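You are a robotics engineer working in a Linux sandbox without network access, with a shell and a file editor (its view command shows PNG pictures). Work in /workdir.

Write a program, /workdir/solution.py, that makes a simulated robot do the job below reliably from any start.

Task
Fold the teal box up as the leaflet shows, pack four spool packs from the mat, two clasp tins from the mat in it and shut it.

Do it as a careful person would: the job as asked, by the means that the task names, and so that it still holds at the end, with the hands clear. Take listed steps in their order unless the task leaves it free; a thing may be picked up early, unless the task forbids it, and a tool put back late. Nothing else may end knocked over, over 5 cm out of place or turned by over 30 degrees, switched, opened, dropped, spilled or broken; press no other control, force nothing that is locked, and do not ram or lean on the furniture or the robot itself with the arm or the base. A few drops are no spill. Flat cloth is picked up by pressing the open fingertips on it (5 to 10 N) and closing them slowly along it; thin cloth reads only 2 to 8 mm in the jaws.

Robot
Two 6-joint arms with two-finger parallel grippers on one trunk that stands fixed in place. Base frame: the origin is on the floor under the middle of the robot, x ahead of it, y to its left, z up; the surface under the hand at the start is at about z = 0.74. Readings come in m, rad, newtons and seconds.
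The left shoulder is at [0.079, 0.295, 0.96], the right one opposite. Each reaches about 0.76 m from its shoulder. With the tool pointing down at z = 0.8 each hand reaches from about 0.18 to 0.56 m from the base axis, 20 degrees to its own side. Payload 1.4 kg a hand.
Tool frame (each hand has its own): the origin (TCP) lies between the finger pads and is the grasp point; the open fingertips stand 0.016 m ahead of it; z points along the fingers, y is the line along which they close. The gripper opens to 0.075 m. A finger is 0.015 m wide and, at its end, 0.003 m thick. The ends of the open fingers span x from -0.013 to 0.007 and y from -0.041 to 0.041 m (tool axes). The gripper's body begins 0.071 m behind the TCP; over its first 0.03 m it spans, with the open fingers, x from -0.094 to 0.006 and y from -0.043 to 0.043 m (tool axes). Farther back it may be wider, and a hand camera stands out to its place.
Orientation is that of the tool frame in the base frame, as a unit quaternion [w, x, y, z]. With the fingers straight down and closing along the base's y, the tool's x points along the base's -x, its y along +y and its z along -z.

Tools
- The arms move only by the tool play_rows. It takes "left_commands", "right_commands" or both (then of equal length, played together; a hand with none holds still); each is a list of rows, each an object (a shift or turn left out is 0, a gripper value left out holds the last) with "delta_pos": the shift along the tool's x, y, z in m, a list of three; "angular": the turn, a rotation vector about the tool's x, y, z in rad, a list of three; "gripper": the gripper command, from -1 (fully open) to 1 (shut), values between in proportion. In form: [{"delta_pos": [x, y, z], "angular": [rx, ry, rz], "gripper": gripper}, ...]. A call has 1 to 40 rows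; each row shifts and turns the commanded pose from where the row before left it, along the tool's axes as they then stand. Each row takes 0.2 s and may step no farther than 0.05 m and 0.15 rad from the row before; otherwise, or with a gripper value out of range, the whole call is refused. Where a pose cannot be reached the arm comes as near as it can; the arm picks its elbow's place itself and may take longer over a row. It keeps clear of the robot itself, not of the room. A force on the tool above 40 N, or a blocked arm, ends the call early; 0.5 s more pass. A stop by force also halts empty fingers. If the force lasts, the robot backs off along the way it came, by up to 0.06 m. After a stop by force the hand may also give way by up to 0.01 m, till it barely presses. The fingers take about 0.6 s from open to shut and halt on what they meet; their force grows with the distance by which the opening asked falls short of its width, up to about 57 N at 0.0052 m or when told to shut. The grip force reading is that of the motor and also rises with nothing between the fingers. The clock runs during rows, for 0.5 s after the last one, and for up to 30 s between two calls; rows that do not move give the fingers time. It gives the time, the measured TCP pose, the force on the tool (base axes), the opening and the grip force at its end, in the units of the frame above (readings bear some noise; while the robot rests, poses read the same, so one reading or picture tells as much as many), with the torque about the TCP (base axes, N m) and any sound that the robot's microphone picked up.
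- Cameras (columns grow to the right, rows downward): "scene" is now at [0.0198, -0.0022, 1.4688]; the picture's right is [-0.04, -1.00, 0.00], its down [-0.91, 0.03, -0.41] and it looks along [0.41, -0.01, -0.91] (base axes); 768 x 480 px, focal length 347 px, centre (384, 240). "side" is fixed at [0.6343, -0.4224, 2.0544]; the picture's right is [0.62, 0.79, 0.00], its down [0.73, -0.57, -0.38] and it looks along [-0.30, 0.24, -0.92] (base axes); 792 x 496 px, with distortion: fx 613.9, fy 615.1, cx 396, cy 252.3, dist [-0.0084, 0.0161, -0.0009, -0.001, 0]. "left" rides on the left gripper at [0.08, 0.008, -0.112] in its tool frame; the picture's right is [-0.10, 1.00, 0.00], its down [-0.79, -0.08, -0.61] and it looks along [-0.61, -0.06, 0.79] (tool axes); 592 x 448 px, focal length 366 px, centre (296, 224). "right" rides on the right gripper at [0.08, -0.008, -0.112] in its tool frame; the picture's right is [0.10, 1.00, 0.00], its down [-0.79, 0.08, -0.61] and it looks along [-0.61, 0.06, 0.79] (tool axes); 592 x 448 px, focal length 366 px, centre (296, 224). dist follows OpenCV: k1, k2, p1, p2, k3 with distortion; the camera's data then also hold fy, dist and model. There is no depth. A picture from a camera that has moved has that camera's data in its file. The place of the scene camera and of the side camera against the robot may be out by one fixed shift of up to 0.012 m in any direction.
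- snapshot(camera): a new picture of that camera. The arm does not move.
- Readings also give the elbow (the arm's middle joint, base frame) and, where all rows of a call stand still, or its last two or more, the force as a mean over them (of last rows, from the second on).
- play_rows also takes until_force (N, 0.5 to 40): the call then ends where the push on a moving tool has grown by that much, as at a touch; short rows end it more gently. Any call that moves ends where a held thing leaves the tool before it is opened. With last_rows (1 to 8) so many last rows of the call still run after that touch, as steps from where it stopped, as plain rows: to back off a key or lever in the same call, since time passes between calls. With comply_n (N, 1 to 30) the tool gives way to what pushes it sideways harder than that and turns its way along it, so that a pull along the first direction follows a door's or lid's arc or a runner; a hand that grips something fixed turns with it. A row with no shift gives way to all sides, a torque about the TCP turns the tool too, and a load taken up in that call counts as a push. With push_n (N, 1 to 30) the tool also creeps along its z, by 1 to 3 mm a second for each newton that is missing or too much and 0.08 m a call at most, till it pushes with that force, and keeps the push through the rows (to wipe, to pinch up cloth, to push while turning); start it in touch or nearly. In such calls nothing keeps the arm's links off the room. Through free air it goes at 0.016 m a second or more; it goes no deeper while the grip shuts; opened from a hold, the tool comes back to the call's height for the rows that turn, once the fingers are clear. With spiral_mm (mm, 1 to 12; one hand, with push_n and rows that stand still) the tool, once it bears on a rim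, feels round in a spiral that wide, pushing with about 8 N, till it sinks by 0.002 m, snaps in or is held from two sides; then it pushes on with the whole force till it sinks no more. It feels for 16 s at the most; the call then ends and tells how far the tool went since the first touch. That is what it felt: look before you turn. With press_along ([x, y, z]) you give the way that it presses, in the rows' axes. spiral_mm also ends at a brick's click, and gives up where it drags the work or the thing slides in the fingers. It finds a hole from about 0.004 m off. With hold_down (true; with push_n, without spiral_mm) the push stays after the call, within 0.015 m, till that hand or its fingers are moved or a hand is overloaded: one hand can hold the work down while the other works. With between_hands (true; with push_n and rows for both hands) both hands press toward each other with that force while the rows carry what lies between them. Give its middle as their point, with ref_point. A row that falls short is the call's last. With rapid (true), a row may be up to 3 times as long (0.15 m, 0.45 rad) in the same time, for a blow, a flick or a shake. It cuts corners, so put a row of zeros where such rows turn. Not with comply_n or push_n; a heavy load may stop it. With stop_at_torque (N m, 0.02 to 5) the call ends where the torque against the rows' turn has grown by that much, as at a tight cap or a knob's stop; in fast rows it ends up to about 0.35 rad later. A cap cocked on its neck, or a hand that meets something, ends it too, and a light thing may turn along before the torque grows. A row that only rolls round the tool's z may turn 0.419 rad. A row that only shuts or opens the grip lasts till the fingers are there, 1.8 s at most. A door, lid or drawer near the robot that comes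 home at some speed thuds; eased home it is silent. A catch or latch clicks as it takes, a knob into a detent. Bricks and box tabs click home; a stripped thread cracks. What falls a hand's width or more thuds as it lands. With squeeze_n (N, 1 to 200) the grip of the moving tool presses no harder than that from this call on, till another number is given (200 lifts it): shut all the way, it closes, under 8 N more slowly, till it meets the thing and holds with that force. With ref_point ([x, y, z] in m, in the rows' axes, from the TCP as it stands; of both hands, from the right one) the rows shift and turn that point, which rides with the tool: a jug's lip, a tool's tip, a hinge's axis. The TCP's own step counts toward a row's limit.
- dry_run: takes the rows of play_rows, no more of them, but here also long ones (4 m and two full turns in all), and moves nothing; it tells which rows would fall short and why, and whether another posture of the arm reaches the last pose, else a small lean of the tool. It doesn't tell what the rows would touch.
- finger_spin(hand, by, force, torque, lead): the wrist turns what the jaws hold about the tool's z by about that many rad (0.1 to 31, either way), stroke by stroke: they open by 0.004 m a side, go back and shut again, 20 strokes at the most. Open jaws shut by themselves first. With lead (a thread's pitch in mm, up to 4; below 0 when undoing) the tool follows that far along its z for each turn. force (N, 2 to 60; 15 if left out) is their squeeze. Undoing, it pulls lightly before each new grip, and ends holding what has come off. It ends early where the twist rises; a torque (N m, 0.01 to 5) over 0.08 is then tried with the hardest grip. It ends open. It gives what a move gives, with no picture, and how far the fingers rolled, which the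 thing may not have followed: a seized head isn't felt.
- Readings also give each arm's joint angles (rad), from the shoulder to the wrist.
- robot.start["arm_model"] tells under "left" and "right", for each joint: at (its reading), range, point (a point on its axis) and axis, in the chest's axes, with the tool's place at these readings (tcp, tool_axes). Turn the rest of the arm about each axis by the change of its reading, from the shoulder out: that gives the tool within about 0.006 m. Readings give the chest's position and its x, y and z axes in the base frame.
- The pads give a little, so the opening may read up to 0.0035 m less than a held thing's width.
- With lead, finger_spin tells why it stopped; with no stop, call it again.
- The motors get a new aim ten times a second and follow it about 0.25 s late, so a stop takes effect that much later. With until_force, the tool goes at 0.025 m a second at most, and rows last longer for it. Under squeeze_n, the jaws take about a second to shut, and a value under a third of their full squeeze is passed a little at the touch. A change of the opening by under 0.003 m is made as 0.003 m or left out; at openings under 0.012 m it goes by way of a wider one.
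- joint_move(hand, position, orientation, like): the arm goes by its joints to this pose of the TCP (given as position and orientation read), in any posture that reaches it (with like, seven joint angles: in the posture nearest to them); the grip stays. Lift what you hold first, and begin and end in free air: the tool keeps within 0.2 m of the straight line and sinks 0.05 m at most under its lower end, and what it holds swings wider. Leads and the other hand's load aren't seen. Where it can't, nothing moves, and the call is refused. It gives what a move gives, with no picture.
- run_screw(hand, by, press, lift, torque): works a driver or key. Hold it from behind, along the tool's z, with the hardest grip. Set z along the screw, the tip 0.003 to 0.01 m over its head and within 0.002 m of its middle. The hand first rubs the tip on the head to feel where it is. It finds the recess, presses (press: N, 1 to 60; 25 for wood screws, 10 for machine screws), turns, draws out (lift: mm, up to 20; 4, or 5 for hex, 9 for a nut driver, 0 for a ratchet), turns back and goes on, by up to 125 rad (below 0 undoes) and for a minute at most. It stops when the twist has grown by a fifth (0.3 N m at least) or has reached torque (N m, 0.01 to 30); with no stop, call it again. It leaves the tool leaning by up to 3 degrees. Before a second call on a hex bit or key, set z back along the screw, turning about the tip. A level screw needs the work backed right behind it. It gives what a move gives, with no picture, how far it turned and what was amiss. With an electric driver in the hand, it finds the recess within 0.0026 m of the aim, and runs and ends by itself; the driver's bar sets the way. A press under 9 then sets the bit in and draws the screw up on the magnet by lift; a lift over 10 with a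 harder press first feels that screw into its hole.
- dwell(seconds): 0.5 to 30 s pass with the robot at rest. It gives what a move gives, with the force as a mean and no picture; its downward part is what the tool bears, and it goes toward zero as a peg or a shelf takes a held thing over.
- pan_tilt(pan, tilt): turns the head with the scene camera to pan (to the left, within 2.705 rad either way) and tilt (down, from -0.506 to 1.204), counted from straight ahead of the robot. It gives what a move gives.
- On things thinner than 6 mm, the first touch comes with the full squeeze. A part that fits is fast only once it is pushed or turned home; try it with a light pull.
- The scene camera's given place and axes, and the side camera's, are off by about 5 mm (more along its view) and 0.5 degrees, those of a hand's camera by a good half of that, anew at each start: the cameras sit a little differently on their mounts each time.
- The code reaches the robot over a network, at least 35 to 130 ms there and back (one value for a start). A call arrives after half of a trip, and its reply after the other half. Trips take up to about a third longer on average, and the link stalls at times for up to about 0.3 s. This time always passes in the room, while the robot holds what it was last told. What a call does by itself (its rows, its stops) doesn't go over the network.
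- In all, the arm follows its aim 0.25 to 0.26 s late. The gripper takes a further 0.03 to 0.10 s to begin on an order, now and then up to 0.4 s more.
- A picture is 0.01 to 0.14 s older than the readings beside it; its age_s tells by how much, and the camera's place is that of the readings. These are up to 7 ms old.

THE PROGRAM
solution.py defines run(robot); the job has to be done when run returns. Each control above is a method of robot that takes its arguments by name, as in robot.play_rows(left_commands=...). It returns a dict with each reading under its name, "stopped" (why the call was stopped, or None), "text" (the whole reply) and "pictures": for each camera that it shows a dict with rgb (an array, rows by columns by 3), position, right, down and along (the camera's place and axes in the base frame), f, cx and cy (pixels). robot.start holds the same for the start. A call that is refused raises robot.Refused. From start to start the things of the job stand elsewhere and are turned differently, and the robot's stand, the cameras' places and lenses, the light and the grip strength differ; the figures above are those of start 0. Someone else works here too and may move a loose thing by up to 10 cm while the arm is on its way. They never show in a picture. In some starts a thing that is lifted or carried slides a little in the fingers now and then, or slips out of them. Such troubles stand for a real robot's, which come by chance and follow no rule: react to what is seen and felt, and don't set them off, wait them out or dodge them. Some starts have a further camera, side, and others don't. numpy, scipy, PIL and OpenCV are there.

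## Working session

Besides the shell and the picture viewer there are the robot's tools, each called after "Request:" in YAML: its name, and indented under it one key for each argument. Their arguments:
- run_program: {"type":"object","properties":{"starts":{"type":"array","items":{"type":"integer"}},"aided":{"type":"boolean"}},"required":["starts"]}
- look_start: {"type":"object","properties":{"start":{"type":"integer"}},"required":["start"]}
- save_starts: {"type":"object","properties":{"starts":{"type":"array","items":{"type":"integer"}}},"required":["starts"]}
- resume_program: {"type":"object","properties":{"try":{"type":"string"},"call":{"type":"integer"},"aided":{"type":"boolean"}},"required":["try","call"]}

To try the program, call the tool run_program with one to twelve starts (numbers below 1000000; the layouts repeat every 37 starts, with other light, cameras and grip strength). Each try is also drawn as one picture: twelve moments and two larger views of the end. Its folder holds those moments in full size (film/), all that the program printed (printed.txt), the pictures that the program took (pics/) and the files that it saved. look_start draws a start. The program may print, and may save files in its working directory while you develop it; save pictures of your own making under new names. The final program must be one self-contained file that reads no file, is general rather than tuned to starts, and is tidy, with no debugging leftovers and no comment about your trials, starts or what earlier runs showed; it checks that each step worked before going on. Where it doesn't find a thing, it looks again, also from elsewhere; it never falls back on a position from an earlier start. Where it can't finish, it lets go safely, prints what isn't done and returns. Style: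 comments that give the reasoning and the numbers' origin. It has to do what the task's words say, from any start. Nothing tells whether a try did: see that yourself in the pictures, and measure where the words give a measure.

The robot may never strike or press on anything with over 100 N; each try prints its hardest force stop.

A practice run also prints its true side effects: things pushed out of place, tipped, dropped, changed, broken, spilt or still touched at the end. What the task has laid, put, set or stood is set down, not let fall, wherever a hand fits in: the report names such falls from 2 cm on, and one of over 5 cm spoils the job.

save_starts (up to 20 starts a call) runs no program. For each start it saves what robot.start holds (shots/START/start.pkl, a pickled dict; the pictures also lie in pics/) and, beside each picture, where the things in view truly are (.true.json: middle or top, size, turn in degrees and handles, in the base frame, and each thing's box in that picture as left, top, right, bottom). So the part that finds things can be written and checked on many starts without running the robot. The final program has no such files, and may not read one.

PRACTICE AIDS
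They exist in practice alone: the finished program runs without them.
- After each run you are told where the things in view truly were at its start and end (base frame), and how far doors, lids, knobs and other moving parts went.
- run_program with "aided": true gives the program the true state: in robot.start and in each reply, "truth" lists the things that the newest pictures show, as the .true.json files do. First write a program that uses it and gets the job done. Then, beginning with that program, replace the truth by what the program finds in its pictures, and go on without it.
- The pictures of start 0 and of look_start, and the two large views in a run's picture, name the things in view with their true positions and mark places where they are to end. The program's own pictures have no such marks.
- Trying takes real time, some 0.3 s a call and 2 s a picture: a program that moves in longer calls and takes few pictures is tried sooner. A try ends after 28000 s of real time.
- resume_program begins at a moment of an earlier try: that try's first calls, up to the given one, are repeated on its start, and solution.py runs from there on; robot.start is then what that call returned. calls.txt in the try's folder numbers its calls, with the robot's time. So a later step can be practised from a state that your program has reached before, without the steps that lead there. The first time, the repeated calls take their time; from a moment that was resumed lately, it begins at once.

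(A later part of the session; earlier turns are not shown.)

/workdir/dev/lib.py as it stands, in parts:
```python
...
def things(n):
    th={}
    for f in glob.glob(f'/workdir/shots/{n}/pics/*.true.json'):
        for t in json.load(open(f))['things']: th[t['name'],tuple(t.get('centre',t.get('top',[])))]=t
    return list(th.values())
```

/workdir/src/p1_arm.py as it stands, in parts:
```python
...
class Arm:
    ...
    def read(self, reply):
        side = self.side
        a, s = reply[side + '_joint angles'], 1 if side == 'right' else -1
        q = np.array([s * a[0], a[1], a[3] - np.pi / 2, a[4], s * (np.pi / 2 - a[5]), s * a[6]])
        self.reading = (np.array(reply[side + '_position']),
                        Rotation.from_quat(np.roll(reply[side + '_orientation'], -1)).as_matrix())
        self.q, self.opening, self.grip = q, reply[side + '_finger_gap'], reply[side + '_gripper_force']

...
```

```bash
cd /workdir; cat dev/f11.py dev/f13.py dev/e44.py
```

```text
def hold(c,x,lean,g,dz=0):
    """tips for a thing whose foot's middle is c"""
    R=leaned(x,lean); return (c+UP*(0.007+dz)+R[:,2]*[1,1,0]*0.007,R,g)
def pick(b,h,c,x,lean,w,up):
    go=lambda t,**kw: b.go(**{h:t},**kw); A=b.arm[h]; g=min(0.075,w+0.02)
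    b.jgo(**{h:hold(c,x,lean,g,0.075)}); go(hold(c,x,lean,g,0.032)); e=A.pose()[0]-A.goal[0]; c=c-e*0.7
    go(hold(c,x,lean,g),v=0.008); go([hold(c,x,lean,0)]*4,gv=1,squeeze_n=20); go(hold(c,x,lean,0,up),v=0.012)
def put(b,h,c,x,lean,w,up):
    go=lambda t,**kw: b.go(**{h:t},**kw); A=b.arm[h]
    go(hold(c,x,lean,0,up),v=0.02)
    if up>0.03: go(hold(c,x,lean,0,0.034),v=0.01)
    e=A.pose()[0]-A.goal[0]; c=c-e*0.7
    go(hold(c,x,lean,0),v=0.005); g=A.gap_now+0.009; A.gap=g
    go([hold(c,x,lean,g)]*3+[hold(c,x,lean,g,0.075)],squeeze_n=200,v=0.012)
def item(b,name,near):
    T=[t for t in b.last['truth'] if t['name']==name]
    if not T: return np.array(near),0
    t=min(T,key=lambda t:np.hypot(*(np.array(t['centre'])-near)[:2])); return np.r_[t['centre'][:2],t['foot_top_z'][0]],t['yaw']
def sync(b,h):
    A=b.arm[h]; p,R=A.cmd; res=lambda:((A.qcmd-A.q-FRIC*A.dir)*1000).round(); r0=res(); t0=b.last['clock']
    if type(b.r.r).__name__=='Mock': return
    b.last=r=b.r.joint_move(hand=h,position=p.tolist(),orientation=np.roll(Rot.from_matrix(R).as_quat(),1).tolist())
    for X in b.arm.values(): X.read(r)
    0 and print('sync',h,r0,res(),'%.1f s'%(r['clock']-t0),[(k,v) for k,v in r.items() if k not in KNOWN and not k.startswith(('left_','right_'))])
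def get(b,h,name,c,x,lean,w,up):
    for k in range(3):
        b.jgo(**{h:hold(c,x,lean,0.075,0.075)}); sync(b,h); c1,yaw=item(b,name,c)
        if type(b.r.r).__name__=='Mock': c1=c
        elif w>0.05: x=min((Rz(D(yaw+a))@[1,0,0] for a in(90,270)),key=lambda y:-y@x)
        c=c1; pick(b,h,c,x,lean,w,up)
        if b.arm[h].gap_now>0.03 or type(b.r.r).__name__=='Mock': return
def run(robot):
    b,mock=begin(robot,'088',334)
    if mock: b.r.r.place(Frame(0.399,-0.160,D(5)))
    B=true_frame(b); X=np.array([-1.,0,0]); S=np.array([0.37,0.02,ZT])
    for name,c,yaw,lean,w,slot in(('spool pack',(0.368,0.173),-96,10,0.058,(0.04,-0.05)),('spool pack',(0.371,0.267),-87,10,0.058,(-0.04,-0.05)),('spool pack',(0.456,0.171),-85,10,0.058,(0.04,-0.002)),('spool pack',(0.459,0.265),-93,10,0.058,(-0.04,-0.002)),('clasp tin',(0.544,0.169),-90,20,0.043,(0.04,0.046)),('clasp tin',(0.547,0.263),-90,20,0.043,(-0.04,0.046))):
        get(b,'left',name,np.r_[c,0.745],Rz(D(yaw+90))@X,lean,w,0.05); x=X; l=27 if w<0.05 else 0
        put(b,'left',S,x,lean,w,0.05); b.jgo(left=([0.33,0.25,0.86],DOWN))
        get(b,'right',name,S,x,l,w,0.07); B=true_frame(b); put(b,'right',B.p(*slot,0.003),-B.v,l,w,0.07); c,_=item(b,name,B.p(*slot,0)); print(b.n,'slot',(B.R.T@(c-B.o)*1000).round(),b.truth()[:14])
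        b.jgo(right=([0.33,-0.2,0.92],DOWN))
    b.jgo(right=([0.36,-0.2,0.98],leaned(X,20),0)); sync(b,'right'); sync(b,'left'); b.jgo(right=([0.38,-0.48,0.98],leaned(X,20),0)); print(b.n,'packed')
    B=true_frame(b); K=sweep(b,B,35); shut(b,true_frame(b),K)
    b.jgo(left=PARK['left'],right=PARK['right']); b.snap('scene'); b.jgo(right=PARK['right']); print(b.truth()); b.last=b.r.dwell(seconds=20); print(b.truth())
```

```bash
cd /workdir; cat dev/f12.py dev/f14.py; ls dev | tr '\n' ' '; cat mk.sh; cat dev/lib.py; ls runs | tail -12
```

```text
def sweep(b,B,a0,lean=22):
    h='right'; K=Crease(B.p(-0.01,-0.0865,0),-B.v,-B.u,0.0443,lean); go=lambda x,**kw: b.go(right=x,**kw)
    def at(a,off=0,f=1):
        bw=min(90,a-max(0,a-50)*0.2); el=np.interp(a,(35,90,150),(65,68,58)); m=max(a,el); s=np.interp(a,(100,155),(0.022,0.06))
        O=chain(bw,a-bw)-s*cs(m)+(0.004+off)*cs(m-90); t=el-90; return two(K,O-cs(t)*0.0015,O+cs(t)*0.0015,Fo=f*cs(a+90))
    W=[at(a,f=1.5) for a in np.linspace(a0,100,14)]
    p=B.p(-0.04,0.006,0.032); R=expm(-B.u*D(-40))@leaned(-B.u,10); R=R if R[:,2]@B.v<0 else expm(B.u*D(-40))@leaned(-B.u,10); pin(b,'left',p,R,9)
    b.jgo(right=at(a0+8,0.09,0)); go([at(a0,0.03,0),at(a0,0,0)]); tell2(b,K,'behind',h)
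    for k in(0,7): go(W[k:k+7]); tell2(b,K,'sweep',h)
    for a in(115,130): go([at(x,f=2.5) for x in np.linspace(a-15,a,4)]); tell2(b,K,'down%d'%a,h)
    p,R=b.L.goal[:2]; b.go(left=[(p,R),(p+UP*0.035+B.v*0.045,R),(p+UP*0.06+B.v*0.15,R)],v=0.02); tell2(b,K,'left off',h)
    for a in(143,155): go([at(x,f=2.5) for x in np.linspace(a-12,a,4)]); tell2(b,K,'down%d'%a,h)
    return K
def shut(b,B,K,u=0,lean=15):
    h='left'; A=b.L; C=Crease(B.p(u,0.0865,0),B.v,-B.u,0.06,lean); LH=np.array([-0.173,0.055]); dp=np.zeros(3)
    def at(al,ph,fi=1,fo=0,off=0,r=0.028):
        c=LH+0.163*cs(al); I=c-0.016*cs(al)+(0.002+off)*cs(al+90); O=c+r*cs(al-ph)+(0.002+off)*cs(al-ph+90); return two(C,I,O,fi*cs(al-90),fo*cs(al-ph-90))
    def go(t,tag,k=0.8,**kw):
        nonlocal dp
        b.go(left=(t[0]+dp,)+t[1:],**kw); e=t[0]-A.pose()[0]; dp=np.clip(dp+k*e,-0.025,0.025); tell2(b,C,tag+' e%s'%(e*1000).round().astype(int),h)
    t=at(32,68,0,0,0.012); b.jgo(left=(t[0]+UP*0.03+B.v*0.03,)+t[1:3]); go(t,'near',v=0.008); go(at(31,70,0.7,0),'take',v=0.008)
    back=lambda O,t=-15,f=0:two(K,np.array(O)-cs(t)*0.0015,np.array(O)+cs(t)*0.0015,Fo=(-f,0))
    p,R=b.R.goal[:2]; b.go(right=[(p+UP*0.025-B.v*0.02,R),back((0.03,0.09)),back((0.02,0.035)),back((0.006,0.035))]); tell2(b,K,'backstop','right'); B=true_frame(b)
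    for al,ph,fo in((30,85,1.5),(29,100,3),(27,115,5),(22,116,5),(17,112,5),(13,108,5),(10,103,4)):
        go(at(al,ph,1,fo,r=0.028 if al>14 else 0.022),'tuck%d,%d'%(al,ph),right=back((0.005,0.035),f=fo*0.7),v=0.006,gv=0.005)
    for al,f in((10,2),(6,3),(2,4),(0,6),(0,9)):
        I=LH+0.147*cs(al)+[0,0.002]; t=np.interp(al,(2,10),(-12,-25)); go(two(C,I,I+0.06*cs(t),(0,-f)),'press%d'%al,k=0.5,right=back((0.005,0.035),f=3),v=0.006,gv=0.008)
    b.go(left=[b.L.goal[:2]+(0.06,b.L.wr)]*15)
    b.go(left=two(C,I+[0,0.07],I+[0,0.07]+0.06*cs(t)),right=[back((0.03,0.035)),back((0.04,0.12))]); tell2(b,C,'off',h)
def shut(b,B,K,u=0,lean=15):
    h='left'; A=b.L; C=Crease(B.p(u,0.0865,0),B.v,-B.u,0.06,lean); LH=np.array([-0.173,0.055]); dp=np.zeros(3)
    def at(al,ph,fi=1,fo=0,off=0,r=0.028,oo=0):
        c=LH+0.163*cs(al); I=c-0.016*cs(al)+(0.002+off)*cs(al+90); O=c+r*cs(al-ph)+(0.002+off+oo)*cs(al-ph+90); return two(C,I,O,fi*cs(al-90),fo*cs(al-ph-90))
    def go(t,tag,k=0.5,**kw):
        nonlocal dp
        b.go(left=(t[0]+dp,)+t[1:],**kw); e=t[0]-A.pose()[0]; dp=np.clip(dp+k*e,-0.012,0.012); tell2(b,C,tag+' e%s'%(e*1000).round().astype(int),h)
    t=at(32,68,0,0,0.012); b.jgo(left=(t[0]+UP*0.03+B.v*0.03,)+t[1:3]); sync(b,h); go(t,'near',v=0.008); go(at(31,70,0.7,0),'take',v=0.008)
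    back=lambda O,t=-15,f=0:two(K,np.array(O)-cs(t)*0.0015,np.array(O)+cs(t)*0.0015,Fo=(-f,0))
    p,R=b.R.goal[:2]; b.go(right=[(p+UP*0.025-B.v*0.02,R),back((0.03,0.09)),back((0.02,0.035)),back((0.006,0.035))]); tell2(b,K,'backstop','right'); B=true_frame(b)
    for al,ph,fo,r in((29,85,1.5,0.028),(26,100,3,0.028),(22,108,4,0.028),(18,108,4,0.028),(14,106,4,0.025),(11,102,3,0.02)):
        go(at(al,ph,1,fo,r=r),'tuck%d,%d'%(al,ph),right=back((0.005,0.035),f=fo*0.7),v=0.006,gv=0.005)
    I=LH+0.147*cs(10)+[0,0.002]; go(two(C,I,I+0.05*cs(-13),(0,-1.5)),'free',right=back((0.005,0.035),f=2),v=0.006,gv=0.005)
    for al,f in((6,2),(2,3),(0,5),(0,8)):
        I=LH+0.147*cs(al)+[0,0.002]; go(two(C,I,I+0.05*cs(-13),(0,-f)),'press%d'%al,k=0.3,right=back((0.005,0.035),f=3),v=0.006,gv=0.008); print(b.last.get('heard'))
    b.go(left=[b.L.goal[:2]+(b.L.gap,b.L.wr)]*15); b.snap('scene'); b.snap('left'); b.snap('right')
    p,R=b.L.goal; b.go(left=[(p,R),(p+UP*0.04,R)],v=0.004); tell2(b,C,'off',h); b.snap('left')
    b.go(right=[back((0.03,0.035)),back((0.04,0.12))],v=0.004); tell2(b,C,'off',h)
base0.py c1.py c2.py c3.py c4.py c5.py c6.py c7.py c8.py d1.py e1.py e10.py e11.py e12.py e13.py e14.py e15.py e16.py e17.py e18.py e19.py e2.py e20.py e21.py e22.py e23.py e24.py e25.py e26.py e27.py e28.py e29.py e3.py e30.py e31.py e32.py e33.py e34.py e35.py e36.py e37.py e38.py e39.py e4.py e40.py e41.py e42.py e43.py e44.py e45.py e46.py e47.py e5.py e6.py e7.py e8.py e9.py f1.py f10.py f11.py f12.py f13.py f14.py f2.py f3.py f4.py f5.py f6.py f7.py f8.py f9.py geo.py k0.py kin.py l1.py l2.py lib.py m0.py mock.py mock2.py mon.py rect.py summ.py t0.py t1.py t10.py t11.py t12.py t13.py t14.py t2.py t20.py t21.py t22.py t3.py t4.py t5.py t6.py t7.py t8.py t9.py v1.py #!/bin/bash
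# mk.sh start files...
s=$1; shift; cd /workdir; cat $(for f in "$@"; do echo dev/$f.py; done) > solution.py && python3 dev/mock.py $s | tail -${T:-2}
import glob,json,pickle,time,sys,os
for f in sorted(glob.glob('/workdir/src/p[0-8]*.py')): exec(compile(open(f).read(),f,'exec'))
np.set_printoptions(precision=3,suppress=True,linewidth=200)
def load(f):
    c=json.load(open(f[:-4]+'.json')); c['rgb']=cv2.imread(f)[...,::-1].copy(); return c
def overlay(v,state,z=2):
    im=v.part(v.rgb)[...,::-1].copy(); d=v.draw(box_faces(state)); k=v.part(v.known)
    m=(d-v.part(v.teal))*k; e=np.dstack([128-m*127,128-abs(m)*127,128+m*127])*(0.5+0.5*k[...,None])
    return cv2.resize(np.hstack([im,e.astype(np.uint8)]),None,fx=z,fy=z,interpolation=cv2.INTER_NEAREST)
def montage(ims,cols,name='a'):
    h=max(i.shape[0] for i in ims); w=max(i.shape[1] for i in ims); ims=[np.pad(i,((0,h-i.shape[0]),(0,w-i.shape[1]),(0,0))) for i in ims]
    while len(ims)%cols: ims.append(ims[0]*0)
    cv2.imwrite(f'/workdir/view/{name}.png',np.vstack([np.hstack(ims[i:i+cols]) for i in range(0,len(ims),cols)]))
fmt=lambda s:' '.join(f"{k}={v*1000:.1f}" if k in 'xy' else f"{''.join(w[:2] for w in k.split())}={v:.1f}" for k,v in s.items())
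def things(n):
    th={}
    for f in glob.glob(f'/workdir/shots/{n}/pics/*.true.json'):
        for t in json.load(open(f))['things']: th[t['name'],tuple(t.get('centre',t.get('top',[])))]=t
    return list(th.values())
095_start26
095_start3
095_start9
096_start9
097_start0
097_start13
097_start16
097_start23
097_start26
097_start29
097_start7
097_start9
```

```bash
cd /workdir; cat dev/l2.py | head -150; echo ------; cat dev/mock2.py; echo -----; cat dev/mock.py; echo ----; cat dev/e46.py dev/e47.py; grep -n "def two\|def chain\|def leaned\|class Crease\|def pin" -A6 dev/f*.py | head -90
```

```text
FRIC=np.array([0.007,0.007,0.006,0.018,0.0165,0.014])
MR={'left':expm([-0.4966,-0.5472,1.6017]),'right':expm([-0.5334,-0.4836,1.4156])}
MT={'left':np.array([0.08,0.0078,-0.1115]),'right':np.array([0.08,-0.0078,-0.1115])}
SAG=np.array([0,0.0015,0.0005,0.009,0.009,0]); LASH=np.array([0.003,0.0005,0,0.001,0.001,0]); FLEX=np.array([0,0,0.001,0.008,0.010,0.010]); UP=np.array([0,0,1.])
KP=np.array([80,80,80,10,10,10.]); TIP=0.016; ZT=0.74
def gtorque(h,q):
    p,R,P,A=fk(h,q,True)
    com=np.array([(P[1]+P[2])/2,(P[2]+P[3])/2,(P[3]+P[4])/2,P[4],P[4]+R[:,2]*0.07]); m=np.array([1.2,0.9,0.45,0.4,0.7])*9.8
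    out=np.zeros(6)
    for j in range(6):
        k=max(0,j-1); d=(m[k:,None]*(com[k:]-P[j])).sum(0); out[j]=A[j,1]*d[0]-A[j,0]*d[1]
    return out
class Arm:
    cap=0.085
    def __init__(s,h,r):
        s.h=h; s.dq=np.zeros(6); s.shift=np.zeros(3); s.mr=np.zeros(3); s.mt=np.zeros(3); s.dir=np.zeros(6); s.bias=np.zeros(6); s.wr=np.zeros(6)
        s.read(r); s.cmd=(np.array(r[h+'_position']),quat_R(r[h+'_orientation'])); s.qdes=s.q.copy(); s.qcmd=s.q.copy(); s.gap=s.gap_now
        s.goal=s.pose()
    def read(s,r):
        h=s.h; s.q=qread(h,r); s.gap_now=r[h+'_finger_gap']; s.F=np.array(r[h+'_wrist_force']); s.gf=r[h+'_gripper_force']
        for _ in range(1):
            p,R=fk(h,s.q); J=jac(h,s.q); e=np.r_[np.array(r[h+'_position'])-p,rotvec(quat_R(r[h+'_orientation'])@R.T)]
            W=1/np.array([1e-4]*3+[1e-3]*3)**2; s.q=s.q+np.linalg.solve(J.T@(J*W[:,None])+np.eye(6)/5e-4**2,J.T@(W*e))
    def actual(s,q):
        q=q+s.dq+SAG*gtorque(s.h,q); J=jac(s.h,q)
        return q+J.T@np.linalg.solve(J@J.T+np.eye(6)*1e-4,np.r_[s.shift,0,0,0])
    def true_of(s,q,d=0):
        p,R=fk(s.h,s.actual(q)); return p+R[:,2]*TIP,R
    def pose(s):
        e=s.qcmd-s.q; return s.true_of(s.q-LASH*np.tanh(e/0.005)-FLEX*KP*e)
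    def solve(s,p,R):
        q=ik(s.h,p-s.shift-R[:,2]*TIP,R)
        if q is None: return None
        q=q-s.dq; q=q-SAG*gtorque(s.h,q)
        for _ in range(2):
            p1,R1=s.true_of(q); w=rotvec(R@R1.T); q=q+np.linalg.solve(jac(s.h,q+s.dq),np.r_[p-p1-np.cross(w,R[:,2]*TIP),w])
        cam=p+R@[0.08,0,-0.128]-s.shift
        if cam[2]<0.865 and cam[0]<0.195: return None
        return q if q[2]>-0.92 and (q>QLO).all() and (q<QHI).all() else None
    def row(s,q,gap,wr=None):
        if wr is not None: s.wr=wr
        push=0
        if s.wr.any():
            qa=s.actual(q); R=fk(s.h,qa)[1]; push=jac(s.h,qa).T@np.r_[s.wr[:3],s.wr[3:]+np.cross(R[:,2]*TIP,s.wr[:3])]*(1/KP+FLEX)
            tw=jac(s.h,q)@push; push=push*min(1,s.cap/np.linalg.norm(tw[:3]),0.28/np.linalg.norm(tw[3:]))
        s.dir=np.clip(s.dir+(q-s.qdes)/0.003,-1,1); s.qdes=q
        g=gtorque(s.h,q); band=FRIC+FRIC[0]/0.007*0.0022*np.abs(g+push*KP)
        s.qcmd=np.clip(q+(band*(1+FLEX*KP)+LASH)*s.dir-FRIC[0]/0.007*0.0005*g+s.bias+push,QLO,QHI); p,R=fk(s.h,s.qcmd); p0,R0=s.cmd
        d=R0.T@(p-p0); a=rotvec(R0.T@R); k=min(1,0.0495/(np.linalg.norm(d)+1e-9),0.148/(np.linalg.norm(a)+1e-9))
        d,a=(d*k).round(4),(a*k).round(4); s.cmd=(p0+R0@d,R0@expm(a)); s.gap=gap
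        return {'delta_pos':d.tolist(),'angular':a.tolist(),'gripper':float(np.clip(1-2*gap/0.075,-1,1))}
LOG=[]
class Count:
    def __init__(s,r): s.__dict__.update(r=r,n=0)
    def __getattr__(s,k):
        def f(**kw): s.n+=1; return getattr(s.r,k)(**kw)
        return f
class Bot:
    dp=0
    def __init__(s,robot):
        s.r=Count(robot); s.last=robot.start; s.arm={h:Arm(h,robot.start) for h in('left','right')}; s.L=s.arm['left']; s.R=s.arm['right']
    @property
    def n(s): return s.r.n
    def save(s): pickle.dump({h:A.__dict__ for h,A in s.arm.items()},open(f'state{s.n}.pkl','wb'))
    def load(s,run,n):
        import glob
        for h,d in pickle.load(open(glob.glob(f'/workdir/runs/{run}*/state{n}.pkl')[0],'rb')).items(): s.arm[h].__dict__.update(d)
        s.r.n=n
    def play(s,Q,**kw):
        n=max(len(v) for v in Q.values()); i0=0
        while i0<n:
            a={h+'_commands':[s.arm[h].row(*v[min(i,len(v)-1)]) for i in range(i0,min(n,i0+40))] for h,v in Q.items()}
            s.last=r=s.r.play_rows(**a,**kw)
            for A in s.arm.values(): A.read(r)
            odd=[(k,v) for k,v in r.items() if k not in KNOWN and 'allow a turn' not in k and not k.startswith(('left_','right_'))]
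            if r['stopped'] or odd: print('   !',s.n,str(r['stopped'] or '')[:80],str([(k[:16],v) for k,v in odd] or '')[:170])
            if r['stopped'] or any('reach' in k for k,v in odd):
                for h,A in s.arm.items():
                    if h in Q or r['stopped']: A.cmd=fk(h,A.q); Q.setdefault(h,[(A.qdes,A.gap)])
                if 'held thing' in str(r['stopped']): i0=min(n-1,i0+int(r["stopped"].split()[3])); n=max(n,i0+3); continue
                for h in Q:
                    A=s.arm[h]; A.qdes=A.q.copy(); A.goal=A.pose(); A.dir[:]=0; A.wr=np.zeros(6)
                raise RuntimeError('stopped')
            i0+=40
        s.save(); return True
    def line(s,h,pts,v=0.015,w=0.09,gv=0.006):
        A=s.arm[h]; p0,R0=A.goal; g0=A.gap; w0=A.wr; out=[]
        for t in pts:
            p,R=np.array(t[0],float),t[1]; g=t[2] if len(t)>2 else g0; a=rotvec(R0.T@R); w1=np.r_[t[3],0,0,0][:6] if len(t)>3 else np.zeros(6)
            n=max(1,int(np.ceil(max(np.linalg.norm(w1[:3]-w0[:3])/3,np.linalg.norm(p-p0)/v,np.linalg.norm(a)/w,abs(g-g0)/gv)-1e-6)))
            for i in range(1,n+1):
                q=A.solve(p0+(p-p0)*i/n,R0@expm(a*i/n))
                if q is None or (q<QLO).any() or (q>QHI).any(): raise RuntimeError(f'unreachable {h} {p} {q}')
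                out.append((q,g0+(g-g0)*i/n,w0+(w1-w0)*i/n))
            p0,R0,g0,w0=p,R,g,w1
        A.goal=(p0,R0); return out
    def go(s,left=None,right=None,v=0.015,w=0.09,gv=0.006,**kw):
        Q={h:s.line(h,t if isinstance(t,list) else [t],v,w,gv) for h,t in(('left',left),('right',right)) if t is not None}
        return s.play({h:x+[x[-1]] for h,x in Q.items()},**kw)
    def jgo(s,left=None,right=None):
        Q={}
        for h,t in(('left',left),('right',right)):
            if t is None: continue
            A=s.arm[h]; q=t if isinstance(t,np.ndarray) else A.solve(np.array(t[0],float),t[1]); g=t[2] if not isinstance(t,np.ndarray) and len(t)>2 else A.gap
            if q is None or (q<QLO).any() or (q>QHI).any(): raise RuntimeError(f'unreachable {h} {t} {q}')
            tw=jac(h,(q+A.qdes)/2)@(q-A.qdes); n=int(max(np.linalg.norm(tw[:3])/0.025,np.linalg.norm(tw[3:])/0.09))+3
            Q[h]=[(A.qdes+(q-A.qdes)*min(1,i/(n-1)),g,np.zeros(6)) for i in range(1,n+1)]; A.goal=A.true_of(q,0*q); A.bias[:]=0
        return s.play(Q)
    def trim(s,*hs,n=2):
        for _ in range(n):
            Q={}
            for h in hs:
                A=s.arm[h]; e=A.qdes+LASH*A.dir-A.q; use=np.abs(e)>np.array([.001,.0012,.0012,.003,.003,.005])
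                if not use.any(): continue
                A.bias+=np.where(use,e,0); A.dir=np.where(use,np.sign(e),A.dir); Q[h]=[(A.qdes,A.gap)]*2
            if Q: s.play(Q)
    def snap(s,c): return s.r.snapshot(camera=c)['pictures'][c]
    def truth(s):
        T={t['name'][9:]:t for t in s.last.get('truth',[]) if t['name'].startswith('teal box')}
        b=T.get('',{}); B=true_frame(s) if b else None
        return (f"[{B.o[0]*1000:.0f} {B.o[1]*1000:.0f} {np.degrees(B.a):.0f}] "+(f"tilt{b.get('tilt')} " if b.get('tilt') else '') if b else '')+' '.join(f"{''.join(w[0] for w in k.split())}={t['now']:.{s.dp}f}" for k,t in sorted(T.items()) if 'now' in t and abs(t['now'])>1.5)
    def say(s,tag,h):
        A=s.arm[h]; p,R=A.pose(); print(s.n,tag,'e',((p-A.goal[0])*1000).round().astype(int),'g%.1f/%.0f'%(A.gap_now*1000,A.gf),'F',A.F.round().astype(int),s.truth())
KNOWN={'arm_model','stops so far','stopped','text','clock','chest position','chest axes','head pan, tilt','truth','pictures'}
PARK={'left':np.array([0.6,0.1,0,1.4,0,0]),'right':np.array([-0.7,0.1,0,1.4,0,0])}
def cal9(b):
    b.R.dq=D([0.28,-1.52,0.1,-5.94,0.32,-2.74]); b.R.shift=np.array([-24.05,0,-0.4])/1000; b.R.mr=D([-0.43,0.13,0.16]); b.R.mt=np.array([-0.2,-2.8,-0.3])/1000
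    b.L.dq=D([0.61,-0.95,-0.19,0.18,-1.88,-5.81]); b.L.shift=np.array([-1.3,5.2,-1.7])/1000; b.L.mr=D([-0.05,0.01,-0.08]); b.L.mt=np.array([-2.85,1,1.1])/1000
    for A in b.arm.values(): A.goal=A.pose()
def tool(z,x):
    z=np.array(z,float); z/=np.linalg.norm(z); x=np.array(x,float); x-=z*(x@z); x/=np.linalg.norm(x); return np.array([x,np.cross(z,x),z]).T
class Frame:
    def __init__(s,x,y,a): s.o=np.array([x,y,ZT]); s.a=a; s.R=Rz(a); s.u,s.v,s.z=s.R.T
    def p(s,u,v,z): return s.o+s.R@[u,v,z]
def true_frame(b):
    t=[t for t in b.last['truth'] if t['name']=='teal box'][0]; return Frame(t['centre'][0],t['centre'][1],D(t['yaw']%360-180))
def hull(h,q):
    """balls round the arm, as the robot's own check on the other arm sees it"""
    p,R,J,A=fk(h,q,True); T=lambda *v:p+R@v
    S=[(p,T(-0.03,0,-0.07),0.008),(T(-0.044,-0.04,-0.136),T(-0.044,0.04,-0.136),0.015),(T(-0.072,0,-0.09),T(-0.016,0,-0.09),0.018),(T(-0.044,0,-0.11),J[4],0.025),(J[3],J[4],0.041),(J[2],J[3],0.047),(T(0.08,0,-0.115),T(0,0,-0.13),0.012),(J[3],J[3],0.053),(J[4]-A[4]*0.009,J[4]+A[4]*0.065,0.034)]
    t=np.linspace(0,1,7)[:,None]; return np.vstack([a+(b-a)*t for a,b,r in S]),np.repeat([r for a,b,r in S],7)
def apart(a,b):
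    from scipy.spatial.distance import cdist
    return (cdist(a[0],b[0])-a[1][:,None]-b[1]).min()
------
import sys,os; sys.path.insert(0,'/workdir/dev')
from mock import *
os.chdir('/tmp/mock'); m=Mock(int(sys.argv[1])); m.joint_move=lambda **k: dict(m.r); G={}; exec(compile(open('/workdir/solution.py').read(),'solution.py','exec'),G); G['run'](m); print('calls',m.n)
-----
# kinematic stand-in for the robot: catches unreachable poses and typos before a real try
import sys,pickle,json,glob,copy,numpy as np
ns={}; exec(open('/workdir/dev/k0.py').read(),ns)
class Mock:
    class Refused(Exception): pass
    def __init__(s,n):
        s.start=pickle.load(open(f'/workdir/shots/{n}/start.pkl','rb')); th={}
        for f in glob.glob(f'/workdir/shots/{n}/pics/*.true.json'):
            for t in json.load(open(f))['things']: th[t['name'],tuple(t.get('centre',t.get('top',[])))]=t
        s.start['truth']=list(th.values()); s.r=dict(s.start); s.n=0; s.rows=0
        s.pose={h:[np.array(s.r[h+'_position']),ns['quat_R'](s.r[h+'_orientation'])] for h in('left','right')}
    def play_rows(s,**kw):
        s.n+=1
        for h in('left','right'):
            for row in kw.get(h+'_commands') or []:
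                p,R=s.pose[h]; s.pose[h]=[p+R@row['delta_pos'],R@ns['expm'](row['angular'])]; s.r[h+'_finger_gap']=(1-row['gripper'])*0.0375
            p,R=s.pose[h]; q=ns['ik'](h,p,R); k=1 if h=='right' else -1
            s.r[h+'_position']=p.tolist(); s.r[h+'_orientation']=np.roll(ns['Rot'].from_matrix(R).as_quat(),1).tolist()
            s.r[h+'_joint angles']=[k*q[0],q[1],0,q[2]+np.pi/2,q[3],-k*q[4]+np.pi/2,k*q[5]]
        s.r['stopped']=None; s.r['pictures']={}; return dict(s.r)
    def place(s,T):
        for t in s.start['truth']:
            if t['name']=='teal box': t['centre']=list(T.o); t['yaw']=np.degrees(T.a)+180
    def snapshot(s,camera): return {'pictures':s.start['pictures']}
    def pan_tilt(s,**k): return dict(s.r)
    def dwell(s,**k): return dict(s.r)
if __name__=='__main__':
    import runpy,os; os.makedirs('/tmp/mock',exist_ok=True); os.chdir('/tmp/mock')
    m=Mock(int(sys.argv[1])); G={}; exec(compile(open('/workdir/solution.py').read().replace('+s.bias+push','+s.bias').replace('FRIC=np.array(','FRIC=0*np.array('),'solution.py','exec'),G); G['run'](m); print('calls',m.n)
----
def run(robot):
    b,mock=begin(robot,'093',500); X=np.array([-1.,0,0])
    if mock: b.r.r.place(Frame(0.399,-0.160,D(5))); b.jgo(right=([0.38,-0.48,0.98],leaned(X,20),0)); sweep(b,true_frame(b),35)
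    B=true_frame(b); K=Crease(B.p(-0.01,-0.0865,0),-B.v,-B.u,0.0443,22); shut(b,B,K)
    b.jgo(left=PARK['left'],right=PARK['right']); b.snap('scene'); b.jgo(right=PARK['right']); print(b.truth()); b.last=b.r.dwell(seconds=20); print(b.truth())
def run(robot):
    global FRIC,LASH
    FRIC=FRIC*0; LASH=LASH*0; b=Bot(robot); mock=type(robot).__name__=='Mock'; rg=np.random.default_rng(int(abs(robot.start['left_position'][0])*1e4)); log=[]
    def ok(h,q):
        p,R=fk(h,q); s=1 if h=='left' else -1; cam=p+R@[0.08,0,-0.112]
        return (q>QLO+0.1).all() and (q<QHI-0.1).all() and q[2]>-0.8 and 0.88<p[2]<1.0 and cam[2]>0.89 and 0.25<p[0]<0.5 and p[1]*s>0.2 and R[2,2]<-0.6 and abs(q[0])<1.0
    def move(T,n,tag):
        Q={h:[(b.arm[h].qdes+(T[h]-b.arm[h].qdes)*min(1,i/n),0.075) for i in range(1,n+2)] for h in T}; q0={h:b.arm[h].q.copy() for h in T}; c0={h:b.arm[h].qdes.copy() for h in T}
        b.play(Q)
        for h in T: A=b.arm[h]; log.append((tag,h,c0[h],q0[h],A.qcmd.copy(),A.q.copy(),A.F.copy(),n))
    def pick(h,sc):
        A=b.arm[h]
        for k in range(20000):
            q=A.qdes+rg.normal(size=6)*sc
            if ok(h,q) and (k>5000 or sc<0.1 or all(fk(h,A.qdes+(q-A.qdes)*t)[0][2]>0.87 for t in(0.3,0.5,0.7))): return q
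        return A.qdes
    def probe(tag):
        T={h:A.qdes.copy() for h,A in b.arm.items()}
        for s in(1,-1):
            move({h:q+s*0.07*np.array([1,-1,1,1,1,1]) for h,q in T.items()},3,'x'); move(T,3,tag)
    b.jgo(left=np.array([0.2,0.2,0.2,1.1,0,0]),right=np.array([-0.2,0.2,0.2,1.1,0,0]))
    for k in range(54):
        sc=(0.5,0.06,0.06)[k%3]; T={h:pick(h,sc) for h in b.arm}; n=max(2,int(max(np.abs(T[h]-b.arm[h].qdes).max() for h in T)/0.045)+1); move(T,n,'m')
        if k%6==5 and k<24: sync(b,'left'); sync(b,'right')
        if k==53: probe('before'); sync(b,'left'); sync(b,'right'); probe('after')
    pickle.dump(log,open('log.pkl','wb'))
    import os,glob
    for f in glob.glob('state*.pkl'): os.remove(f)
dev/f1.py:3:class Crease:
dev/f1.py-4-    def __init__(s,o,e,x,L):
dev/f1.py-5-        s.o,s.e,s.L=np.array(o),np.array(e),L; s.a=np.cross(e,UP); s.R0=tool(-UP,x); s.sy=np.sign(s.R0[:,1]@e)
dev/f1.py-6-    def inner(s,d,t,g,N,dz=0,cmd=None,k=1,H=0):
dev/f1.py-7-        R=expm(s.a*D(t))@s.R0; half=R[:,1]*s.sy*(g+0.003)/2; F=-UP*N-s.e*H
dev/f1.py-8-        return (s.o-s.e*d+UP*(0.003+dz+0.002*max(0,np.sin(D(t))))+half,R,g if cmd is None else cmd,np.r_[F,np.cross(-half*k,F)])
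dev/f1.py-9-    def tip(s,A):
--
dev/f10.py:14:def chain(bw,l): return HZ+0.0535*cs(bw)+0.163*cs(bw+l)
dev/f10.py-15-def lidup(b,B,u=-0.02,skip=0):
dev/f10.py-16-    h='right'; C=Crease(B.p(u,-0.303,0),-B.v,-B.u,0.0443,22); go=lambda x,**kw: b.go(right=x,**kw)
dev/f10.py-17-    fl=lambda: ang(b,'lid flap') or 20
dev/f10.py-18-    for k in range(0 if skip else 3):
dev/f10.py-19-        B=true_frame(b); C=Crease(B.p(u,-0.303,0),-B.v,-B.u,0.0443,22); a=ang(b,'lid flap'); valley(b,h,C,a or 8,40)
dev/f10.py-20-        if fl()>=18: break
--
dev/f2.py:18:class Crease:
dev/f2.py-19-    def __init__(s,o,e,x,L):
dev/f2.py-20-        s.o,s.e,s.L=np.array(o),np.array(e),L; s.a=np.cross(e,UP); s.R0=tool(-UP,x); s.sy=np.sign(s.R0[:,1]@e)
dev/f2.py-21-    def inner(s,d,t,g,N,dz=0,cmd=None,k=1,H=0):
dev/f2.py-22-        R=expm(s.a*D(t))@s.R0; half=R[:,1]*s.sy*(g+0.003)/2; F=-UP*N-s.e*H
dev/f2.py-23-        return (s.o-s.e*d+UP*(0.003+dz+0.002*max(0,np.sin(D(t))))+half,R,g if cmd is None else cmd,np.r_[F,np.cross(-half*k,F)])
dev/f2.py-24-    def tip(s,A):
--
dev/f3.py:5:class Crease:
dev/f3.py-6-    def __init__(s,o,e,x,L,lean=0,dmax=0.065):
dev/f3.py-7-        s.dmax=dmax
dev/f3.py-8-        s.o,s.e,s.L=np.array(o),np.array(e),L; s.a=np.cross(e,UP); s.R0=tool(-UP,x); s.sy=np.sign(s.R0[:,1]@e); s.R0=s.R0@Ry(D(lean))
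dev/f3.py-9-    def at(s,d,t,g,N=0,dz=0,cmd=None,k=1,H=0):
dev/f3.py-10-        """inner tip d inside the hinge, tilt t (deg), true gap g"""
dev/f3.py-11-        R=expm(s.a*D(t))@s.R0; half=R[:,1]*s.sy*g/2; F=-UP*N-s.e*H
--
dev/f4.py:3:class Crease:
dev/f4.py-4-    def __init__(s,o,e,x,L,lean=0,dmax=0.055):
dev/f4.py-5-        s.dmax=dmax
dev/f4.py-6-        s.o,s.e,s.L=np.array(o),np.array(e),L; s.a=np.cross(e,UP); s.R0=tool(-UP,x); s.sy=np.sign(s.R0[:,1]@e); s.R0=s.R0@Ry(D(lean))
dev/f4.py-7-    def at(s,d,t,g,N=0,dz=0,cmd=None,k=1,H=0):
dev/f4.py-8-        """inner tip d inside the hinge, tilt t (deg), true gap g"""
dev/f4.py-9-        R=expm(s.a*D(t))@s.R0; half=R[:,1]*s.sy*g/2; F=-UP*N-s.e*H
--
dev/f5.py:2:def leaned(x,lean):
dev/f5.py-3-    """tool pointing down, camera toward x, wrist leaning to the camera's side"""
dev/f5.py-4-    return tool(-UP,x)@Ry(D(-lean))
dev/f5.py:5:class Crease:
dev/f5.py-6-    def __init__(s,o,e,x,L,lean=0,gap=0.03):
dev/f5.py-7-        s.o,s.e,s.L,s.g=np.array(o),np.array(e),L,gap; s.a=np.cross(e,UP); s.R0=leaned(x,lean); s.sy=np.sign(s.R0[:,1]@e)
dev/f5.py-8-    def at(s,out,z,t,H=0,V=0):
dev/f5.py-9-        R=expm(s.a*D(t))@s.R0; half=R[:,1]*s.sy*s.g/2; F=-s.e*H+UP*V
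dev/f5.py-10-        return (s.o+s.e*out+UP*z-half,R,s.g-0.003,np.r_[F,np.cross(half,F)])
dev/f5.py-11-    def tip(s,A):
--
dev/f5.py:22:def pin(b,h,p,R,N,gap=0):
dev/f5.py-23-    go=lambda x,**kw: b.go(**{h:x},**kw)
dev/f5.py-24-    b.jgo(**{h:(p+UP*0.08,R,gap)}); go((p+UP*0.008,R,gap),v=0.012); go([(p-UP*0.004,R,gap),(p-UP*0.004,R,gap,-UP*N)],v=0.008); b.say('pin',h)
dev/f5.py-25-def unpin(b,h,up=0.08):
dev/f5.py-26-    p,R=b.arm[h].goal; b.go(**{h:[(p,R),(p+UP*up,R)]},v=0.02)
dev/f5.py-27-def lift(b,h,C,top,H=7,t=-8,dbg=0):
dev/f5.py-28-    A=b.arm[h]; go=lambda x,**kw: b.go(**{h:x},**kw); x0=C.L+0.010
--
dev/f5.py:96:def pinch(b,h,C,th0,th1,N=15,H=2,S=18,d1=0.004,first=True,dbg=0,n=8):
dev/f5.py-97-    A=b.arm[h]; go=lambda x,**kw: b.go(**{h:x},**kw); z=-0.004; at=C.straddle; flat=th0<4; t0,k0=(-3,0.2) if th0<10 else (0,1)
dev/f5.py-98-    def corner(th): a=D(th); return C.L*np.cos(a)+0.0015*np.sin(a),C.L*np.sin(a)-0.0015*np.cos(a)-0.0015
dev/f5.py-99-    out,up=corner(th0); d=min(OPEN-0.006-out,0.03); g0=min(OPEN,d+out+0.007); over=max(0,up*np.cos(D(t0))-(out+d)*np.sin(D(t0)))
dev/f5.py-100-    if first: b.jgo(**{h:at(d,t0,g0,0,0.03+up)})
dev/f5.py-101-    go(at(d,t0,g0,0,0.008),v=0.01,gv=0.012); e1=C.inner(A)[0]-d
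dev/f5.py-102-    go([at(d-e1,t0,g0,0,z),at(d-e1,t0,g0,N,z,k=k0)],v=0.008); d=C.inner(A)[0]; g=d+out
--
dev/f6.py:3:def leaned(x,lean): return tool(-UP,x)@Ry(D(-lean))
dev/f6.py:4:class Crease:
dev/f6.py-5-    def __init__(s,o,e,x,L,lean=0):
dev/f6.py-6-        s.o,s.e,s.L=np.array(o),np.array(e),L; s.a=np.cross(e,UP); s.R0=leaned(x,lean); s.sy=np.sign(s.R0[:,1]@e)
dev/f6.py-7-    def at(s,d,t,g,N=0,dz=0,cmd=None,k=1,H=0):
dev/f6.py-8-        """inner tip d inside the hinge, tilt t (deg), true gap g"""
dev/f6.py-9-        R=expm(s.a*D(t))@s.R0; half=R[:,1]*s.sy*g/2; F=-UP*N-s.e*H
dev/f6.py-10-        return (s.o-s.e*d+UP*(0.003+dz+0.002*max(0,np.sin(D(t))))+half,R,max(0,(g if cmd is None else cmd)-0.003),np.r_[F,np.cross(-half*k,F)])
--
dev/f6.py:57:def pin(b,h,p,R,N,gap=0):
dev/f6.py-58-    go=lambda x,**kw: b.go(**{h:x},**kw)
dev/f6.py-59-    b.jgo(**{h:(p+UP*0.08,R,gap)}); go((p+UP*0.008,R,gap),v=0.012); go([(p-UP*0.004,R,gap),(p-UP*0.004,R,gap,-UP*N)],v=0.008); b.say('pin',h)
dev/f6.py-60-def unpin(b,h,up=0.08):
dev/f6.py-61-    p,R=b.arm[h].goal; b.go(**{h:[(p,R),(p+UP*up,R)]},v=0.02)
dev/f6.py-62-def start(robot):
dev/f6.py-63-    b=Bot(robot); cal9(b); b.jgo(left=PARK['left'],right=PARK['right']); b.r.pan_tilt(pan=-0.2,tilt=1.152); b.snap('scene'); b.jgo(right=PARK['right']); return b
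--
dev/f7.py:1:def two(C,I,O,Fi=(0,0),Fo=(0,0),cmd=None,t=None):
dev/f7.py-2-    """inner and outer fingertip, and the force that each is to give, as (outward, up) from the hinge"""
dev/f7.py-3-    I,O=np.array(I),np.array(O); d=O-I; g=np.hypot(*d); R=expm(C.a*(np.arctan2(d[1],d[0]) if t is None else D(t)))@C.R0; V=lambda x:C.e*x[0]+UP*x[1]
dev/f7.py-4-    return (C.o+V((I+O)/2),R,max(0,(g if cmd is None else cmd)-0.003),np.r_[V(Fi)+V(Fo),np.cross(V(d/2),V(Fo)-V(Fi))])
dev/f7.py-5-def cs(a): return np.array([np.cos(D(a)),np.sin(D(a))])
dev/f7.py-6-HZ=np.array([0,0.0015])
```

```bash
cd /workdir; cat runs/096_start9/printed.txt | cut -c1-260 | tail -40; ls runs/096_start9 runs/096_start9/pics; tail -5 runs/096_start9/calls.txt
```

```text
503 near e[-1  0 -2] I-56,147 O-4,138 /0 H14 N-4 gap46 [400 -162 4] fw=90 iw=97 llw=88 l=56 lf=62 rlw=92 rs=89 wt=82
504 take e[ 5 -6  3] I-42,129 O-3,121 /0 H-10 N2 gap59 [399 -161 5] fw=90 iw=97 llw=88 l=61 lf=63 rlw=92 rs=89 wt=82
505 backstop I3,36 O6,35 /40 H2 N-3 gap126 [399 -161 5] bw=90 fw=90 iw=97 lbe=90 l=61 lf=63 rbe=90 wt=82
506 tuck29,85 e[ 5 -7 10] I-39,117 O-5,103 /0 H-7 N1 gap137 [399 -161 5] bw=88 fw=90 iw=97 lbe=90 l=68 lf=76 rbe=90 wt=82
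507 tuck26,100 e[ 0 -1  4] I-41,117 O-15,96 /1 H-5 N-1 gap129 [399 -161 5] bw=86 fw=90 iw=97 lbe=89 l=70 lf=97 rbe=90 wt=82
508 tuck22,108 e[-2  6 -8] I-44,120 O-24,96 /1 H2 N5 gap130 [399 -161 5] bw=86 fw=90 iw=97 lbe=89 l=68 lf=112 rbe=90 wt=82
509 tuck18,108 e[-2  8 -9] I-42,111 O-25,86 /1 H2 N6 gap132 [399 -161 5] bw=86 fw=90 iw=97 lbe=89 l=72 lf=115 rbe=90 wt=82
510 tuck14,106 e[ -3   7 -10] I-37,102 O-22,80 /3 H0 N5 gap136 [399 -161 5] bw=86 fw=90 iw=97 lbe=89 l=76 lf=117 rbe=90 wt=82
511 tuck11,102 e[-3  3  0] I-32,85 O-15,66 /3 H3 N-4 gap138 [399 -161 5] bw=87 fw=90 iw=97 lbe=89 l=82 lf=106 rbe=89 wt=82
512 free e[-1 -1  4] I-28,79 O21,66 /0 H9 N1 gap124 [398 -159 5] bw=88 fw=90 iw=97 lbe=90 l=84 lf=92 rbe=89 wt=82
513 press6 e[ 3 -7  9] I-20,63 O29,53 /0 H-0 N4 gap121 [398 -158 5] bw=89 fw=90 iw=97 lbe=90 l=89 lf=91 rbe=91 rlw=92 wt=82
None
514 press2 e[ 4 -7 10] I-19,52 O30,42 /0 H0 N4 gap117 [398 -158 5] bw=90 fw=90 iw=97 lbe=90 l=92 lf=88 rbe=92 rlw=92 wt=82
None
515 press0 e[ 4 -7  6] I-19,51 O30,41 /0 H10 N7 gap112 [398 -158 5] bw=90 fw=90 iw=97 lbe=90 l=92 lf=88 rbe=92 rlw=92 wt=82
None
516 press0 e[ 3 -6  5] I-20,51 O29,41 /0 H9 N8 gap112 [398 -158 5] bw=90 fw=90 iw=97 lbe=90 l=92 lf=88 rbe=92 rlw=92 wt=82
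None
521 off I-25,96 O24,86 /0 H0 N-5 gap128 [398 -158 5] bw=90 fw=90 iw=97 ls=90 l=92 lf=88 rlw=92 rs=90 wt=82
523 off I-26,98 O23,88 /0 H-1 N-5 gap158 [398 -157 5] bw=88 fw=90 iw=97 ls=90 l=94 lf=86 rlw=92 rs=90 wt=82
[398 -157 5] bw=88 l=94 rlw=92 rs=90
[398 -157 5] bw=88 l=94 rlw=92 rs=90
runs/096_start9:
calls.txt
film
film.png
pics
printed.txt
solution.py
state501.pkl
state503.pkl
state504.pkl
state505.pkl
state506.pkl
state507.pkl
state508.pkl
state509.pkl
state510.pkl
state511.pkl
state512.pkl
state513.pkl
state514.pkl
state515.pkl
state516.pkl
state517.pkl
state521.pkl
state523.pkl
state524.pkl
state526.pkl

runs/096_start9/pics:
601_scene.json
601_scene.png
602_left.json
602_left.png
603_right.json
603_right.png
605_left.json
605_left.png
608_scene.json
608_scene.png
523 1303.4 s play_rows
524 1309.6 s play_rows
525 1309.7 s snapshot
526 1310.9 s play_rows
527 1331.5 s dwell
```

```bash
cd /workdir; cat > /tmp/a.py <<'E'
exec(open('/workdir/dev/lib.py').read())
for t in things(9):
    if t['name'] in('spool pack','clasp tin','mat'): print({k:v for k,v in t.items() if k not in('box',)})
E
python3 /tmp/a.py | cut -c1-260 | head -8; cat dev/t20.py; ls shots | tr '\n' ' '; ls runs/09[23]*/pics; ls /tmp/w | head -30; python3 --version
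```

```text
{'name': 'spool pack', 'centre': [0.456, 0.171, 0.759], 'size': [0.058, 0.044, 0.029], 'yaw': -85.0, 'tilt': 0, 'foot_top_z': [0.745, 0.774]}
{'name': 'spool pack', 'centre': [0.368, 0.173, 0.759], 'size': [0.058, 0.044, 0.029], 'yaw': -96.0, 'tilt': 0, 'foot_top_z': [0.745, 0.774]}
{'name': 'spool pack', 'centre': [0.371, 0.267, 0.759], 'size': [0.058, 0.044, 0.029], 'yaw': -87.0, 'tilt': 0, 'foot_top_z': [0.745, 0.774]}
{'name': 'spool pack', 'centre': [0.459, 0.265, 0.759], 'size': [0.058, 0.044, 0.029], 'yaw': -93.0, 'tilt': 0, 'foot_top_z': [0.745, 0.774]}
{'name': 'clasp tin', 'centre': [0.544, 0.169, 0.756], 'size': [0.043, 0.043, 0.023], 'yaw': -91.0, 'tilt': 0, 'foot_top_z': [0.745, 0.768]}
{'name': 'clasp tin', 'centre': [0.547, 0.263, 0.756], 'size': [0.043, 0.043, 0.023], 'yaw': -91.0, 'tilt': 0, 'foot_top_z': [0.745, 0.768]}
{'name': 'mat', 'centre': [0.457, 0.218, 0.742], 'size': [0.176, 0.27, 0.005], 'yaw': -91.0, 'tilt': 0, 'foot_top_z': [0.74, 0.745]}
import json,glob,numpy as np
for n in range(37):
    th={}
    for f in glob.glob(f'/workdir/shots/{n}/pics/*.true.json'):
        for t in json.load(open(f))['things']: th[t['name'],tuple(t.get('centre',t.get('top',[])))]=t
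    T=list(th.values()); g=lambda k:[t for t in T if t['name']==k]
    b=g('teal box'); m=[t for t in T if 'mat' in t['name']]; l=[t for t in T if 'leaf' in t['name']]
    it=np.array([t['centre'] for t in g('spool pack')+g('clasp tin')])
    f=lambda t:'(%.0f %.0f %.0f)'%(t[0]['centre'][0]*1000,t[0]['centre'][1]*1000,(t[0].get('yaw',0)+90)%180-90) if t else '-'
    print(n,'box',f(b),'mat',f(m),'leaf',f(l),'items',len(it),'x %.0f..%.0f y %.0f..%.0f'%(it[:,0].min()*1e3,it[:,0].max()*1e3,it[:,1].min()*1e3,it[:,1].max()*1e3),'side' if glob.glob(f'/workdir/shots/{n}/pics/*side.png') else '')
print(set(t['name'] for t in T)); print(g('spool pack')[0],g('clasp tin')[0],l[:1],m[:1])
0 1 10 11 12 13 14 15 16 17 18 19 2 20 21 22 23 24 25 26 27 28 29 3 30 31 32 33 34 35 36 4 5 6 7 8 9 runs/092_start9/pics:
596_scene.json
596_scene.png

runs/093_start9/pics:
599_scene.json
599_scene.png
a.txt
b.txt
cal0.pkl
cal13.pkl
cal16.pkl
cal23.pkl
cal26.pkl
cal29.pkl
cal7.pkl
cal9.pkl
Python 3.13.15
```

```bash
cd /workdir; ls runs/097_start9/pics | head -50 | tr '\n' ' '; python3 -c "
import cv2,numpy as np
a=cv2.imread('shots/9/pics/000_left.png'); b=cv2.imread('runs/093_start9/pics/599_scene.png')
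print(a.shape,b.shape)
b=cv2.resize(b[100:324,330:626],None,fx=2,fy=2,interpolation=cv2.INTER_CUBIC)
cv2.imwrite('view/a.png',np.hstack([a,b]))"
```

```text
000_left.json 000_left.png 000_right.json 000_right.png 000_scene.json 000_scene.png 000_side.json 000_side.png 004_scene.json 004_scene.png 007_left.json 007_left.png 009_left.json 009_left.png 012_left.json 012_left.png 014_left.json 014_left.png 017_left.json 017_left.png 019_left.json 019_left.png 022_left.json 022_left.png 024_left.json 024_left.png 027_left.json 027_left.png 029_left.json 029_left.png 032_left.json 032_left.png 034_left.json 034_left.png 037_left.json 037_left.png 040_left.json 040_left.png 043_left.json 043_left.png 046_left.json 046_left.png 051_right.json 051_right.png 053_right.json 053_right.png 056_right.json 056_right.png 058_right.json 058_right.png (448, 592, 3) (480, 768, 3)
```

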